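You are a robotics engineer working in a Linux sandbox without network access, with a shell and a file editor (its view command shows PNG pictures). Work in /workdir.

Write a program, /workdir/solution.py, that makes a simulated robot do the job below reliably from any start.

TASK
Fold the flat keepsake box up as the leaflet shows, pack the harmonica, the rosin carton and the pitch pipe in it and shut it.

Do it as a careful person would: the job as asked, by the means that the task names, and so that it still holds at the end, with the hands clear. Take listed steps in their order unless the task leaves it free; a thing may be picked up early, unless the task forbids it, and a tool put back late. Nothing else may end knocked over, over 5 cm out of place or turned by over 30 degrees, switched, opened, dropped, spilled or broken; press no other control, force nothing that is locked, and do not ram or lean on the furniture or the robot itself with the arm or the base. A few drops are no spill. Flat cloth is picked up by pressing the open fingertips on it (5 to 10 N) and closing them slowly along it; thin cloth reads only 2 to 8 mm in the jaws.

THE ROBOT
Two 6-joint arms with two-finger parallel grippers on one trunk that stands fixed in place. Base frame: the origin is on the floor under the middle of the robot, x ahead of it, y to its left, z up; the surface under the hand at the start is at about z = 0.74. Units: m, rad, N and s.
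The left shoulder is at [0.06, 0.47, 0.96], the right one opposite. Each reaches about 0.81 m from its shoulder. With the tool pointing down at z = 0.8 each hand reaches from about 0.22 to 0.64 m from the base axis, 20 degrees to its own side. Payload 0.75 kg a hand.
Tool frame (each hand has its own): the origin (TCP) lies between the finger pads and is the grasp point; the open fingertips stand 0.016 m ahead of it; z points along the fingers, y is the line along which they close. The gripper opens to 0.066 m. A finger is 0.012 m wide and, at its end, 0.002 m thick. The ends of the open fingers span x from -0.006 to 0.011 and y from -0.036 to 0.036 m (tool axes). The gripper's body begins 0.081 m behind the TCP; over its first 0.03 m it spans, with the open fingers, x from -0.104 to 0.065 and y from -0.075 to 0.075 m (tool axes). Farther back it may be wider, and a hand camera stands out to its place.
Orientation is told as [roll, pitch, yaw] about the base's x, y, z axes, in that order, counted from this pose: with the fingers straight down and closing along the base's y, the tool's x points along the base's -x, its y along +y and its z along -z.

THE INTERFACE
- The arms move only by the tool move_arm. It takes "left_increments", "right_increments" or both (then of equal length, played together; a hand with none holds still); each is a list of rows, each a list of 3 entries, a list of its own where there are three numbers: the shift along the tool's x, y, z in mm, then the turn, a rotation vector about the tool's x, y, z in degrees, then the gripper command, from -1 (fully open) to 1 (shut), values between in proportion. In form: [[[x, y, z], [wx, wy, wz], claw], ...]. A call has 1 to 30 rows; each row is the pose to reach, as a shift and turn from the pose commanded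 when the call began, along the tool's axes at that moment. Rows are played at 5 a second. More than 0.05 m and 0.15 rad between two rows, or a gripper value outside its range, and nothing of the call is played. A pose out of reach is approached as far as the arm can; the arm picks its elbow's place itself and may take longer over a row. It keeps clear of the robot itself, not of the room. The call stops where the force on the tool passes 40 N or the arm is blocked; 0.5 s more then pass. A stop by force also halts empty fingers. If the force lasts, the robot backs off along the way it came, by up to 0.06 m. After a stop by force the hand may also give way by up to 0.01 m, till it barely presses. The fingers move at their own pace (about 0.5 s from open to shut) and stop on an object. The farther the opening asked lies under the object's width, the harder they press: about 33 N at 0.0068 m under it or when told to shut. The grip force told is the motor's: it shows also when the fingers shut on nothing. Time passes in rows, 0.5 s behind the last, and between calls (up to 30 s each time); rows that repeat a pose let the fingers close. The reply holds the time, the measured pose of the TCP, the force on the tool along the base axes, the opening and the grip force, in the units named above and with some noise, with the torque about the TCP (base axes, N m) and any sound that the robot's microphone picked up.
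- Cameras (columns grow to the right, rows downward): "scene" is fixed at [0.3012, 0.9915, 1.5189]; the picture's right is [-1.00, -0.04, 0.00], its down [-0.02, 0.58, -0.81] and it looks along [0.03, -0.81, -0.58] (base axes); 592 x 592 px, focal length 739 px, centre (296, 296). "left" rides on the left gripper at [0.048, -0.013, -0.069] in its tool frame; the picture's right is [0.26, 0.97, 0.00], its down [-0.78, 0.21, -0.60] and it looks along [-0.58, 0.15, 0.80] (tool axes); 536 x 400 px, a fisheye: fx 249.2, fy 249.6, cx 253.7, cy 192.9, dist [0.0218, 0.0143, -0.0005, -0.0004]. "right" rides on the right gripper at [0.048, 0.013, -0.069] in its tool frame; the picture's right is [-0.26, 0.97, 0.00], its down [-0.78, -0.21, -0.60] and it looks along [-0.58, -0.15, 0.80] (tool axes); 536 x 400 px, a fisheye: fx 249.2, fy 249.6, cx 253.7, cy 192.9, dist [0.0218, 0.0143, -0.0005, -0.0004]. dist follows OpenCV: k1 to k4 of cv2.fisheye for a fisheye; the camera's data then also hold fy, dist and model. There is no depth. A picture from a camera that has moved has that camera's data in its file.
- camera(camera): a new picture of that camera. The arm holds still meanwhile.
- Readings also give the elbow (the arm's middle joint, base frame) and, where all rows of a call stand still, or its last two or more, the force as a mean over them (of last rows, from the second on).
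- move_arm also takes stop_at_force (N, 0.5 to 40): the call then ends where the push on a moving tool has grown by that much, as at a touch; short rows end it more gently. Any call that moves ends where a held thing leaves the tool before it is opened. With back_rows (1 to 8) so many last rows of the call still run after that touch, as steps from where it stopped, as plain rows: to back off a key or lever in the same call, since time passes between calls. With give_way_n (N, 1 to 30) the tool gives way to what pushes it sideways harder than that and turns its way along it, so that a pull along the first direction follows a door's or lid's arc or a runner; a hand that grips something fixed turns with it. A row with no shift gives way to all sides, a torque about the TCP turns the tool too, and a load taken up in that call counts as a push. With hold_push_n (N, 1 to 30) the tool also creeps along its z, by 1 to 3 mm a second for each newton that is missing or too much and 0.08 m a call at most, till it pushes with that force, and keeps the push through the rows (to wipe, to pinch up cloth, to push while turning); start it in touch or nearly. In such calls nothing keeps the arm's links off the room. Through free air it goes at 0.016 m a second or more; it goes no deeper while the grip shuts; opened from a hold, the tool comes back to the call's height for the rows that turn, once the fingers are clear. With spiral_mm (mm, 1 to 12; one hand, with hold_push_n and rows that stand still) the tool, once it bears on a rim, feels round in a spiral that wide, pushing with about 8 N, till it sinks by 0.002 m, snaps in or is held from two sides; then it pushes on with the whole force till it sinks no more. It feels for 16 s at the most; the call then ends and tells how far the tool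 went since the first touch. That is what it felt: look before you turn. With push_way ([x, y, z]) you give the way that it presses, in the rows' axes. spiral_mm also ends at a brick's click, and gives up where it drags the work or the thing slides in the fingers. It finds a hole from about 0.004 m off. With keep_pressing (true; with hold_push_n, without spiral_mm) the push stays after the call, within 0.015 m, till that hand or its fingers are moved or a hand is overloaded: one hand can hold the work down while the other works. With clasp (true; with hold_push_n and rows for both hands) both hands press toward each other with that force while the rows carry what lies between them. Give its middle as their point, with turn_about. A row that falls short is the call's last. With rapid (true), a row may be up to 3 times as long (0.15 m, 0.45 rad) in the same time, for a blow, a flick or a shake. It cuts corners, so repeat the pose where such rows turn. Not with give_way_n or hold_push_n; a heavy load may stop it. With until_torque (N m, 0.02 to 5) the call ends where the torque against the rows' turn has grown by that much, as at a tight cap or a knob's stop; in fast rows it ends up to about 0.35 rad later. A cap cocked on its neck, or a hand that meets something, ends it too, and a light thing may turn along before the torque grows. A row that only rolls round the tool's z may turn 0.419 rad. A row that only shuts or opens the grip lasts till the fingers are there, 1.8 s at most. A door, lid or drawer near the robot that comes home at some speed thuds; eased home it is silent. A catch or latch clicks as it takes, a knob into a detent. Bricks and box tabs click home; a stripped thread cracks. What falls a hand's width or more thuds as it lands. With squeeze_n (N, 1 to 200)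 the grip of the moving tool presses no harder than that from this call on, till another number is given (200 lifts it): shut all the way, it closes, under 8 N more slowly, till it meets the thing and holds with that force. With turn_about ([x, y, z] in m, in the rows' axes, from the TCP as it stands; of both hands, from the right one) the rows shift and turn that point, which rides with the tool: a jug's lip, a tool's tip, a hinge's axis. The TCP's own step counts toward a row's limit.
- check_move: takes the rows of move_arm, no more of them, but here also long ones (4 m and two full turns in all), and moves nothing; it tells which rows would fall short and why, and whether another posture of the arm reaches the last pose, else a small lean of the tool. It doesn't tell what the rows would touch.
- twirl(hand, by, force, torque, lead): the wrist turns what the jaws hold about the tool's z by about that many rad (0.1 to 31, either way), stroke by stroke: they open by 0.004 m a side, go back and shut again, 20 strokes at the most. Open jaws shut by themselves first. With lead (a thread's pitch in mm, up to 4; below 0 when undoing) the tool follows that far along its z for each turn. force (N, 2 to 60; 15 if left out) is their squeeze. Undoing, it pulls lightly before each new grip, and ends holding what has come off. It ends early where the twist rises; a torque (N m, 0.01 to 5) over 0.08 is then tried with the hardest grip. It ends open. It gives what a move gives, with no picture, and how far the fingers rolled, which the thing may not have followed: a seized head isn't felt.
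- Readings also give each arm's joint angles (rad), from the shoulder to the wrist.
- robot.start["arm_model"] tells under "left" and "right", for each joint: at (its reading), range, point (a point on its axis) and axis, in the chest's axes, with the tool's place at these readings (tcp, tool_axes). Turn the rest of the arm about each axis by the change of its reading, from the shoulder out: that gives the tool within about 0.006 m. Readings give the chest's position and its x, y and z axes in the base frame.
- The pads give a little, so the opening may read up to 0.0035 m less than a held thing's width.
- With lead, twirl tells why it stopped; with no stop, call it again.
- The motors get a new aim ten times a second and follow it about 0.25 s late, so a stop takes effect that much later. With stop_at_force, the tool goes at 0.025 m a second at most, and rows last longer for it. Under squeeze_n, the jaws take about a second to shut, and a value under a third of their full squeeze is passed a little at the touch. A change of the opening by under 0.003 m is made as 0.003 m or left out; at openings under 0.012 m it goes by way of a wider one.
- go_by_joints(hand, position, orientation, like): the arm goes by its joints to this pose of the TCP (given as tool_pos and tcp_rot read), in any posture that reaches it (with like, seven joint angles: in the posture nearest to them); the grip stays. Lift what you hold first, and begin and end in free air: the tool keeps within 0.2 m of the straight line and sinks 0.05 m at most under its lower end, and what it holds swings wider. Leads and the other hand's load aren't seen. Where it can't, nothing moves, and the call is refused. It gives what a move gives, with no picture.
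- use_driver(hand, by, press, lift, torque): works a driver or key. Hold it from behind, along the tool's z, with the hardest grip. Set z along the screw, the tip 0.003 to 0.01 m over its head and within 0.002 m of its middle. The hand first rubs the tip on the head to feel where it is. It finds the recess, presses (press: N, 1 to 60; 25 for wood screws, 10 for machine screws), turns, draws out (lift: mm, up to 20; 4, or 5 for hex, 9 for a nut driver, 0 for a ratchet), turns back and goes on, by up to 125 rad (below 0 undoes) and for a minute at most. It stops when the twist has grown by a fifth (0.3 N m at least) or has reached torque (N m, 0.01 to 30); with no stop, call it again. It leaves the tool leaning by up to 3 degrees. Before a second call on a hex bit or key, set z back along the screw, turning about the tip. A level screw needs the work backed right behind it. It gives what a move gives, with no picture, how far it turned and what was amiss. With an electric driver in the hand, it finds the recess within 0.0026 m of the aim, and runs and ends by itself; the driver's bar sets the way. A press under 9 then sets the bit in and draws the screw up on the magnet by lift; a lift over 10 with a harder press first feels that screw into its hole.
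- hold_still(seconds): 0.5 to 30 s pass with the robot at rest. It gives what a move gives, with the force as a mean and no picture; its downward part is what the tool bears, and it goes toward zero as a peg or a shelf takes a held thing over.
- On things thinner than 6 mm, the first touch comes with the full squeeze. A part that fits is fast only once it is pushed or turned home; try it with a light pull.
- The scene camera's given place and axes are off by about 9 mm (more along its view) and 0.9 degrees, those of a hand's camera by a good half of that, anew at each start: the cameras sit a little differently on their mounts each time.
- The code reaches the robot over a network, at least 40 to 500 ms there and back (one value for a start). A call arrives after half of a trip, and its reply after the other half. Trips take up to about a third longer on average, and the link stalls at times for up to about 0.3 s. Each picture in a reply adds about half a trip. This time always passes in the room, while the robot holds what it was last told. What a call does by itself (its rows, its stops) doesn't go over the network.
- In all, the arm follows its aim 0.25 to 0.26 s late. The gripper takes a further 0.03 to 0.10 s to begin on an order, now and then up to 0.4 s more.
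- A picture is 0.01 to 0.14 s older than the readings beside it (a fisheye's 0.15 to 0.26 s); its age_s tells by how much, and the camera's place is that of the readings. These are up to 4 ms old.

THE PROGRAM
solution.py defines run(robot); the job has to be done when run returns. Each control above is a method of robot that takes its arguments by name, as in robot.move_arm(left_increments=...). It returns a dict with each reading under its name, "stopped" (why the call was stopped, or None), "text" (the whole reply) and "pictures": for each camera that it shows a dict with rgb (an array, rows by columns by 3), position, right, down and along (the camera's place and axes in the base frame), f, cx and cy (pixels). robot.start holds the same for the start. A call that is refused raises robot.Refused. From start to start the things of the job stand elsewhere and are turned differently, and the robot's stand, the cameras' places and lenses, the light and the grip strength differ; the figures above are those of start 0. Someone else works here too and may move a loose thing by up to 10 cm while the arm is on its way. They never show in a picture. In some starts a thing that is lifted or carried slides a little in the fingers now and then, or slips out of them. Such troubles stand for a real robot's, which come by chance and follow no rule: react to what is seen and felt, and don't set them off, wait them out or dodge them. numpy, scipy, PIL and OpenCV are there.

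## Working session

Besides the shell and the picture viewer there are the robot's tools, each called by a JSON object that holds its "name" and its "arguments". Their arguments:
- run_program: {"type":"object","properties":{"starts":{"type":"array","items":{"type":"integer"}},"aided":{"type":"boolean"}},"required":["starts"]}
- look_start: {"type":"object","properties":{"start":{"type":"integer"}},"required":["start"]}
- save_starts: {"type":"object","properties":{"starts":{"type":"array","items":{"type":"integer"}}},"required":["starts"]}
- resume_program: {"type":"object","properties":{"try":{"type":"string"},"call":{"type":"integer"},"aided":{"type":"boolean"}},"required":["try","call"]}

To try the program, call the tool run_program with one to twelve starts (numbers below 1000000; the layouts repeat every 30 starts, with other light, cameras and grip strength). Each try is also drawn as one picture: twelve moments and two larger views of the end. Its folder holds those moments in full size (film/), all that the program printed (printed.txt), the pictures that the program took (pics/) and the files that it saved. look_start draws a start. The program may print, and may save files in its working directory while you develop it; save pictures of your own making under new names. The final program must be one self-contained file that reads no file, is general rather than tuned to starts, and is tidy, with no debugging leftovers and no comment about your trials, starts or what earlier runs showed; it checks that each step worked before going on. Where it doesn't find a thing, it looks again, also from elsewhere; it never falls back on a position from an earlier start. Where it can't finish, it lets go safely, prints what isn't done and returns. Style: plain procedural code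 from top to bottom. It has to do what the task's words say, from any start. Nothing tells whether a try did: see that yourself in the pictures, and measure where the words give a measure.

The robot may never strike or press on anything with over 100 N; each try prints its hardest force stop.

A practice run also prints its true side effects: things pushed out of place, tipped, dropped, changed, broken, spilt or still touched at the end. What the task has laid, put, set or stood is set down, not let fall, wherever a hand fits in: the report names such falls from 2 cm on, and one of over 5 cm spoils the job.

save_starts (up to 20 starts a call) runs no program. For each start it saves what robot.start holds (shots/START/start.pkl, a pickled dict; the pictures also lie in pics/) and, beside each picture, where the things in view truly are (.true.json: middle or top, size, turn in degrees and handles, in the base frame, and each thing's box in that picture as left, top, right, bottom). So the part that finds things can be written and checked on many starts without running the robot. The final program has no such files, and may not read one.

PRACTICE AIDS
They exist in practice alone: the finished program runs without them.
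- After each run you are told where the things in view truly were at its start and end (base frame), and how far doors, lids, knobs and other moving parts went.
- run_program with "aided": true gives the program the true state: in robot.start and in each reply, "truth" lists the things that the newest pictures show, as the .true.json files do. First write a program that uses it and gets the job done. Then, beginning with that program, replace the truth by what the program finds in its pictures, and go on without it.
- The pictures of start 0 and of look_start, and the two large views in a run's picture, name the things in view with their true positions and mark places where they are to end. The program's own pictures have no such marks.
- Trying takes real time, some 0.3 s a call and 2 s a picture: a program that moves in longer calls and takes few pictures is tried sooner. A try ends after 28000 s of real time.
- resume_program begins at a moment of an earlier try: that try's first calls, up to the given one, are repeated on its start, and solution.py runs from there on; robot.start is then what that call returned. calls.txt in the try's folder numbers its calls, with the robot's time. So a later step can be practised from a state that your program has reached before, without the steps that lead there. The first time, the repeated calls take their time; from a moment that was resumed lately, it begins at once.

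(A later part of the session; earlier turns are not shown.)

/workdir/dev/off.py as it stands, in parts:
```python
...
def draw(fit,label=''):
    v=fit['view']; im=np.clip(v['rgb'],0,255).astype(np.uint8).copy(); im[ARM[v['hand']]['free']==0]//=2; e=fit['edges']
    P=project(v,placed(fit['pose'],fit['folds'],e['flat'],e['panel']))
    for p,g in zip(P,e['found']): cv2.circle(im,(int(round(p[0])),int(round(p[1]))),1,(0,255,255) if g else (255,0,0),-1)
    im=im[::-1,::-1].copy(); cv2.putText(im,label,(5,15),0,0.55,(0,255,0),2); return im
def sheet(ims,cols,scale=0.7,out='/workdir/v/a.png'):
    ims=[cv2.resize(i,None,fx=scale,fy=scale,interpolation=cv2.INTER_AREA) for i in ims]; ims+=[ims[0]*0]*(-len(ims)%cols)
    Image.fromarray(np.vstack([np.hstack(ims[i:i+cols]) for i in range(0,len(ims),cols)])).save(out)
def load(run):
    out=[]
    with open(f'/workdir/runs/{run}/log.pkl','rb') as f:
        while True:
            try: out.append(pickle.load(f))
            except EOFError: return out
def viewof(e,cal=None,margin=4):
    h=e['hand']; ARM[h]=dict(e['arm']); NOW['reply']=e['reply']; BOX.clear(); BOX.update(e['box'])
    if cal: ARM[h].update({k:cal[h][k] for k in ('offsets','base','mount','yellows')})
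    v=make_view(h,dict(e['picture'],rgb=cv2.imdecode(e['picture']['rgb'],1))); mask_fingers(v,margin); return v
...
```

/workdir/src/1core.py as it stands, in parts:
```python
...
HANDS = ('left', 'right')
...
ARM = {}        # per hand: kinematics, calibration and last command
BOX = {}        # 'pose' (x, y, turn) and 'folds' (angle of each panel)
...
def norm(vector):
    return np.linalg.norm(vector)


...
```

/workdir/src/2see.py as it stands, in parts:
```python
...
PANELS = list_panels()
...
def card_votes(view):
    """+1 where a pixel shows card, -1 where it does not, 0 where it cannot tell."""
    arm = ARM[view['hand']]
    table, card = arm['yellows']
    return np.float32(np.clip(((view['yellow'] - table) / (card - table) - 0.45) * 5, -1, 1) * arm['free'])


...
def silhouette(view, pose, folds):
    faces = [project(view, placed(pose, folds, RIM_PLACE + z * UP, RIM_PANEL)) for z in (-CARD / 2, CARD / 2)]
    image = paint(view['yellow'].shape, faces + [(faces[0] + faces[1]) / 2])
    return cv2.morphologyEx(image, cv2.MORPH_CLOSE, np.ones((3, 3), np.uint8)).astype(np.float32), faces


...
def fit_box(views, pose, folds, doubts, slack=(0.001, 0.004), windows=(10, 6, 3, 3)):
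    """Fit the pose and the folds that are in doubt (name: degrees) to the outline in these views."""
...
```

View /workdir/v/a.png

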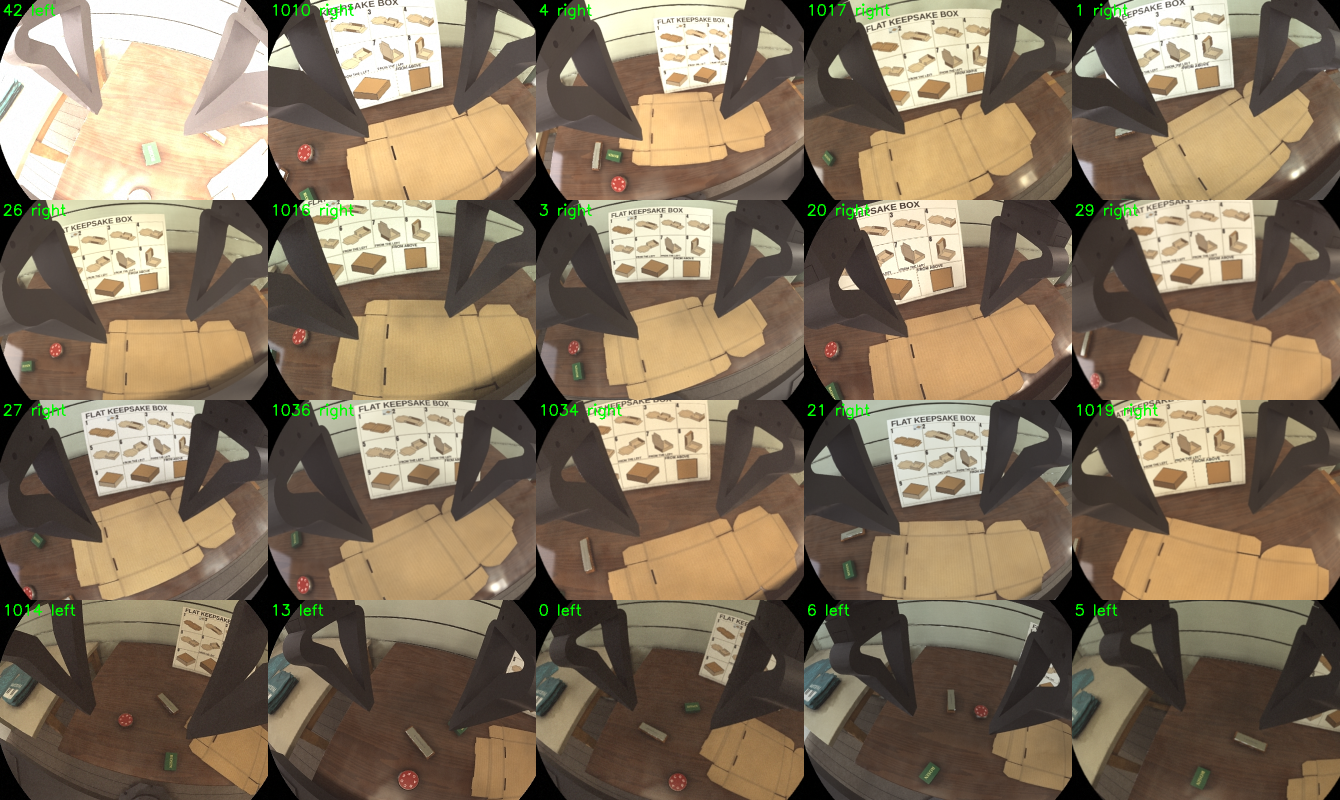

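```bash
cd /workdir; ls -la runs/07[58]_*/log.pkl | awk '{print $5,$9}'; df -h /workdir | tail -1; for s in 47 53 56 38 58 59 36; do echo == $s; sed -n '/CHECKPOINT pack/,$p' runs/078_start$s/notes.txt | grep "] look" | sed -E 's/\[[0-9]+ [0-9]+s [0-9]+s\] look//; s/~[0-9.]+//g; s/ +/ /g' | cut -c1-140 | head -5; done
```

```text
20872064 runs/075_start32/log.pkl
36739389 runs/075_start35/log.pkl
32686686 runs/075_start37/log.pkl
31397764 runs/075_start41/log.pkl
38873968 runs/075_start51/log.pkl
37841297 runs/075_start54/log.pkl
39874869 runs/078_start40/log.pkl
12012754 runs/078_start42/log.pkl
26552888 runs/078_start44/log.pkl
24240028 runs/078_start48/log.pkl
/dev/vda        252G  3.3G   78G   5% /
== 47
 0.17 [ 0.338 -0.14 11.469] [ -28.606 -116.344 21.469] backW=75/88 lid=28/18 flap=82/71 farWg=61/51 nearWg=60/51
 0.19 [ 0.352 -0.114 -4.915] [-15.215 -90.098 5.085] backW=72/88 lid=24/18 flap=83/71 farWg=60/51 nearWg=60/51
 0.52 [ 0.366 -0.024 -9.439] [-0.922 -0.496 0.561] backW=44/88 lid=13/18 flap=72/71 farWg=53/51 nearWg=54/51
 0.73 [ 0.362 -0.034 15.408] [-2.253 1.103 -0.592] backW=44/38 lid=13/18
 0.13 [ 0.361 -0.131 0.653] [ -6.313 -106.016 9.653] backW=75/91 lid=26/21 flap=71/71 farWg=60/49 nearWg=59/49
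== 53
 0.84 [ 0.363 -0.038 16.523] [-3.726 1.593 -0.477] 
 0.50 [ 0.369 -0. -3.041] [ 0.686 2.937 -0.041] backW=30/36 lid=27/16 flap=87/85 farWg=56/56 nearWg=59/56
 0.24 [ 0.367 -0.025 -3.113] [ -0.621 -22.371 -0.113] backW=44/36 lid=40/16 flap=80/85 farWg=61/56 nearWg=61/56
 0.71 [ 0.369 -0. -3.205] [ 0.68 2.612 -0.205] backW=37/36 lid=13/16 flap=80/85 farWg=56/56 nearWg=53/56
 0.65 [ 0.384 -0.03 16.912] [17.788 9.123 -0.088] flap=80/85
== 56
 0.53 [ 0.371 -0.005 -9.615] [ 0.648 1.484 -0.615] backW=33/36 lid=19/15 flap=105/83 farWg=59/60 nearWg=60/62
 0.34 [ 0.376 -0.08 17.151] [ 12.573 -40.78 -0.849] lid=19/15 flap=105/83
 0.77 [ 0.363 -0.039 17.906] [ 0.346 -0.122 -0.094] lid=19/15 flap=105/83
 0.30 [ 0.323 -0.128 29.707] [ -37.611 -111.841 34.707] backW=52/87 lid=45/17 flap=105/78 farWg=87/60 nearWg=88/62
 0.66 [ 0.362 -0.016 -4.953] [0.992 0.383 0.047] backW=38/87 lid=17/17 flap=105/78 farWg=59/60 nearWg=59/62
== 38
 0.58 [ 0.368 0.017 -7.976] [-1.373 1.071 0.024] backW=41/37 lid=11/17 flap=102/93 farWg=60/60 nearWg=59/59
 0.85 [ 0.366 -0.038 16.858] [-1.378 0.028 -0.142] lid=11/17 flap=102/93
 0.39 [ 0.359 -0.012 8.955] [ 3.068 -8.975 -1.045] backW=34/38 lid=27/17 flap=101/93 farWg=63/68 nearWg=59/59
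 0.71 [ 0.355 -0. 10.359] [-0.898 2.91 0.359] backW=39/38 lid=14/17 flap=102/93 farWg=67/68 nearWg=59/59
 0.85 [ 0.364 -0.039 16.363] [-1.839 0.651 0.363] flap=102/93
== 58
 0.14 [ 0.325 -0.15 23.01 ] [ -48.432 -150.391 33.01 ] backW=54/38 lid=54/18 flap=103/79 farWg=88/51 nearWg=88/52
 0.71 [ 0.365 0.001 -10.293] [-7.732 0.861 -0.293] backW=39/38 lid=19/18 flap=103/79 farWg=52/51 nearWg=56/52
 0.62 [ 0.387 -0.03 16.315] [14.812 6.041 0.315] flap=103/79
 0.58 [ 0.335 -0.04 14.822] [-8.629 -1.213 0.822] flap=103/79
 0.83 [ 0.364 -0.036 16.227] [-8.137 -1.32 0.227] flap=103/79
== 59
 0.13 [ 0.32 -0.188 18.91 ] [ -36.766 -151.922 29.91 ] lid=61/18 flap=80/69 farWg=89/51 nearWg=88/48 backW=53/90
 0.57 [ 0.358 -0.034 -11.028] [ 1.109 1.626 -0.028] backW=30/90 lid=32/18 flap=84/69 farWg=54/51 nearWg=54/48
 0.55 [ 0.385 -0.028 16.943] [21.545 10.567 -0.057] backW=30/37 lid=32/18 flap=84/69 nearWg=54/48
 0.44 [ 0.418 -0.012 18.573] [45.221 18.41 0.573] backW=30/38 lid=32/18 flap=84/69 nearWg=54/48
 0.52 [ 0.374 -0.026 18.138] [0.844 3.605 0.138] backW=28/38 lid=31/18 flap=84/69 nearWg=54/48
== 36
 0.15 [ 0.31 -0.037 22.897] [-43.691 -27.387 20.897] backW=36/37 lid=33/18 flap=79/84 farWg=61/51 nearWg=60/47
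 0.29 [ 0.356 -0.025 1.646] [ 1.618 -15.367 -0.354] backW=40/37 lid=35/18 flap=81/84 farWg=57/51 nearWg=61/47
 0.46 [ 0.353 -0.015 1.778] [-1.106 -5.233 -0.222] backW=42/37 lid=17/18 flap=82/84 farWg=55/51 nearWg=57/47
 0.31 [ 0.357 -0.103 3.387] [ 2.893 -92.932 1.387] backW=72/37 lid=28/18 flap=81/84 farWg=55/51 nearWg=60/47
 0.62 [ 0.353 -0.008 1.601] [-1.198 1.569 -0.399] backW=38/37 flap=81/84 farWg=54/51 nearWg=55/47 lid=18/18
```

```bash
cd /workdir; cat >> dev/off.py <<'E'
def truth(e):
    t=e['truth']; b=t['flat keepsake box']; return np.r_[b['centre'][:2],b['yaw']%360-180],{k:t[k]['now'] if k in t else 0. for k in PANELS}
E
cat > /tmp/c.py <<'E'
exec(open('/workdir/dev/off.py').read())
ims=[]
L=[e for e in load('078_start40') if e['tag']=='shut']; print([(e['n'],e['hand'][0]) for e in L])
for e in [L[i] for i in (0,1,2,3,10,11)]:
    v=viewof(e); p,f=truth(e); fit=fit_box([v],p+[0.004,0.002,0],f,{})
    ims.append(draw(fit,'%d %s %.2f %s'%(e['n'],e['hand'][0],fit['share'],np.round((fit['pose']-p)*[1000,1000,1]))))
    ims.append(np.uint8(np.dstack([card_votes(v)*127+127]*3))[::-1,::-1].copy())
    print(e['n'],{k:(round(BOX['folds'][k]),round(f[k])) for k in ('back wall','lid','flap','far wing','near wing')})
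sheet(ims,4,0.65)
E
python3 /tmp/c.py
```

```text
[(1150, 'l'), (1153, 'l'), (1156, 'l'), (1159, 'l'), (1162, 'l'), (1165, 'l'), (1168, 'l'), (1171, 'l'), (1182, 'l'), (1185, 'l'), (1200, 'r'), (1203, 'r'), (1237, 'l'), (1240, 'l'), (1243, 'l'), (1246, 'l'), (1249, 'l'), (1252, 'l'), (1255, 'l'), (1258, 'l'), (1269, 'l'), (1272, 'l'), (1287, 'r'), (1290, 'r'), (1325, 'l'), (1328, 'l'), (1331, 'l'), (1334, 'l'), (1337, 'l'), (1340, 'l'), (1343, 'l'), (1347, 'l')]
1150 {'back wall': (91, 38), 'lid': (61, 16), 'flap': (101, 73), 'far wing': (88, 59), 'near wing': (88, 58)}
1153 {'back wall': (91, 38), 'lid': (61, 16), 'flap': (101, 73), 'far wing': (88, 59), 'near wing': (88, 58)}
1156 {'back wall': (91, 38), 'lid': (61, 16), 'flap': (101, 73), 'far wing': (88, 59), 'near wing': (88, 58)}
1159 {'back wall': (91, 38), 'lid': (61, 16), 'flap': (101, 73), 'far wing': (88, 59), 'near wing': (88, 58)}
1200 {'back wall': (27, 38), 'lid': (27, 16), 'flap': (98, 73), 'far wing': (54, 59), 'near wing': (54, 58)}
1203 {'back wall': (27, 38), 'lid': (27, 16), 'flap': (98, 73), 'far wing': (54, 59), 'near wing': (54, 58)}
```

View /workdir/v/a.png

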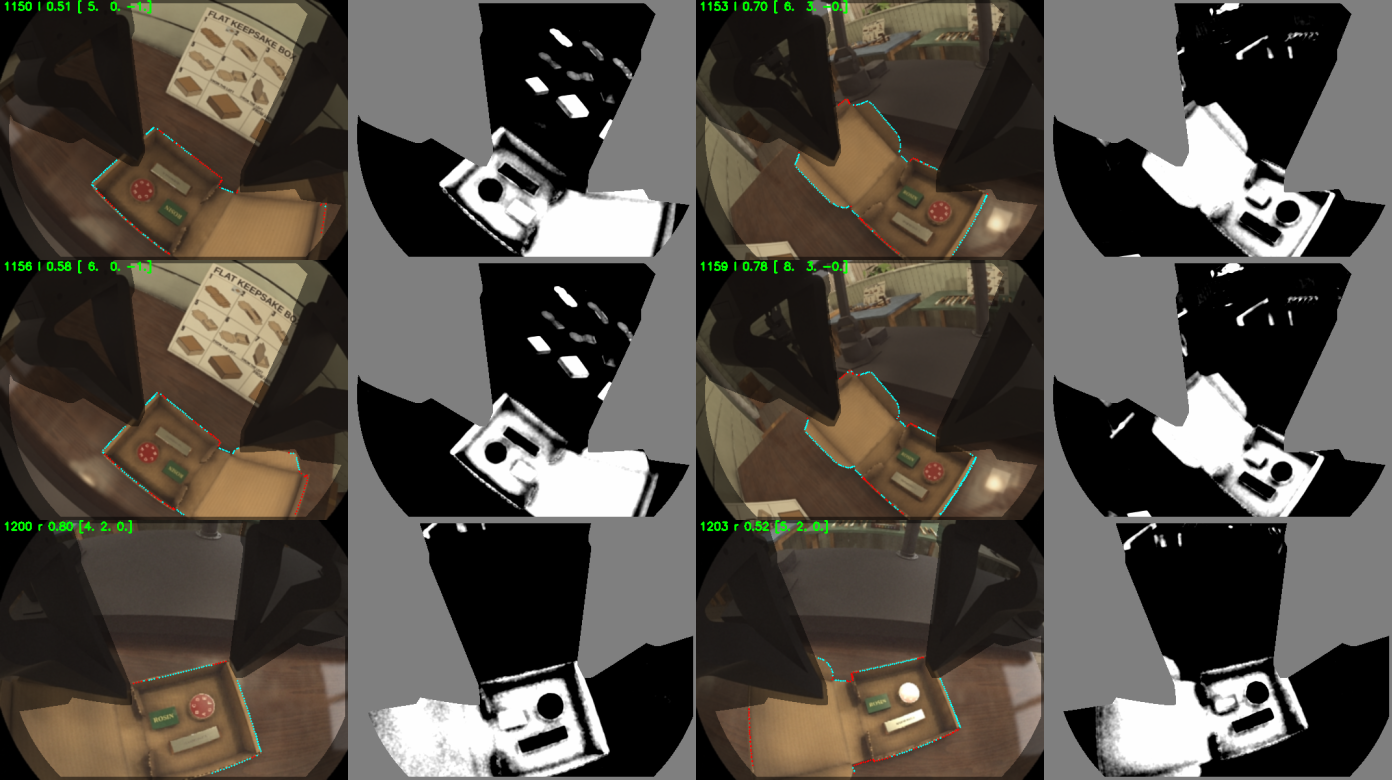

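```bash
cd /workdir; cat > /tmp/c.py <<'E'
exec(open('/workdir/dev/off.py').read())
# colour of card / non-card by brightness, using true silhouettes
for run in ('078_start40','075_start35','075_start41','075_start51','075_start54'):
  L=[e for e in load(run) if e['tag'] in ('stand','front','flap')]
  for h in HANDS:
    C=[];T=[]
    for e in [e for e in L if e['hand']==h][-8:]:
        v=viewof(e); p,f=truth(e); fit=fit_box([v],BOX['pose'] if norm(BOX['pose'][:2]-p[:2])<0.015 else p,f,{})
        if fit['share']<0.6: continue
        s=silhouette(fit['view'],fit['pose'],f)[0]; fr=ARM[h]['free']>0; soft=cv2.GaussianBlur(v['rgb'],(0,0),1.0)
        C.append(soft[(cv2.erode(s,np.ones((5,5)))>0)&fr]); T.append(soft[(cv2.dilate(s,np.ones((25,25)))>cv2.dilate(s,np.ones((5,5))))&fr])
    if not C: continue
    C=np.vstack(C);T=np.vstack(T); out=[]
    for lo,hi in ((0,30),(30,40),(40,55),(55,80),(80,255)):
        o=[]
        for X in (T,C):
            x=X[(X[:,1]>=lo)&(X[:,1]<hi)]
            o.append('%.2f/%.2f'%(np.median(np.log((x[:,1]+8)/(x[:,2]+8))),np.median(np.log(x[:,0]/x[:,1]))) if len(x)>300 else '    -    ')
        out.append('%d: '%lo+' '.join(o))
    print(run[4:],h[0],np.round(ARM[h]['yellows'],2),' | '.join(out))
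E
python3 /tmp/c.py
```

```text
start40 r [0.21 0.4 ] 0:     -         -     | 30:     -         -     | 40: 0.15/0.25 0.20/0.24 | 55: 0.22/0.26 0.29/0.26 | 80: 0.19/0.20 0.40/0.25
start35 r [0.2  0.36] 0:     -         -     | 30: 0.09/0.23 0.16/0.24 | 40: 0.15/0.23 0.23/0.25 | 55: 0.18/0.24 0.29/0.25 | 80: 0.15/0.19 0.35/0.23
start41 l [0.18 0.33] 0:     -         -     | 30:     -         -     | 40: 0.12/0.27 0.19/0.29 | 55: 0.17/0.29 0.26/0.30 | 80: 0.16/0.20 0.31/0.28
start41 r [0.17 0.34] 0:     -         -     | 30:     -         -     | 40: 0.12/0.21 0.18/0.23 | 55: 0.18/0.25 0.26/0.24 | 80: 0.14/0.14 0.34/0.23
start51 r [0.21 0.39] 0:     -         -     | 30:     -         -     | 40: 0.16/0.28 0.24/0.28 | 55: 0.21/0.29 0.31/0.29 | 80: 0.17/0.20 0.39/0.26
start54 l [0.2  0.37] 0:     -         -     | 30:     -         -     | 40: 0.12/0.23 0.20/0.28 | 55: 0.20/0.28 0.26/0.27 | 80: 0.18/0.18 0.34/0.26
start54 r [0.21 0.38] 0:     -         -     | 30:     -         -     | 40: 0.15/0.28 0.21/0.27 | 55: 0.21/0.29 0.29/0.28 | 80: 0.16/0.17 0.38/0.26
```

```bash
cd /workdir; ls; wc -l src/*.py; ls dev; cat dev/mk.sh
```

```text
__pycache__
dev
pics
runs
shots
solution.py
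src
start0
v
  408 src/1core.py
  306 src/2see.py
  158 src/3cal.py
  127 src/4look.py
  106 src/5move.py
  332 src/6fold.py
  120 src/7pack.py
  161 src/8shut.py
   58 src/9run.py
 1776 total
avg.npy
calib.py
calres.pkl
chain.py
dry.py
dry2.py
e1.py
e10.py
e11.py
e12.py
e13.py
e14.py
e15.py
e16.py
e17.py
e18.py
e19.py
e2.py
e20.py
e21.py
e3.py
e4.py
e5.py
e6.py
e7.py
e8.py
e9.py
ed.py
edge.py
fake.py
finger.py
kin.py
layouts.py
lib0.py
lib1.py
lib2.py
mk.sh
mont.py
moved.py
odd.py
off.py
outline.py
plot.py
prim.py
rect.py
scan.py
show.sh
slips.py
src_bak1
src_bak2
src_bak3
src_bak4
src_bak5
src_bak6
tail.py
x1.py
x2.py
x3.py
x4.py
x5.py
x6.py
x7.py
#!/bin/bash
cd /workdir; cat src/[1-9]*.py dev/tail.py dev/$1.py > solution.py; python3 -m pyflakes solution.py 2>/dev/null | head; python3 -m py_compile solution.py
```

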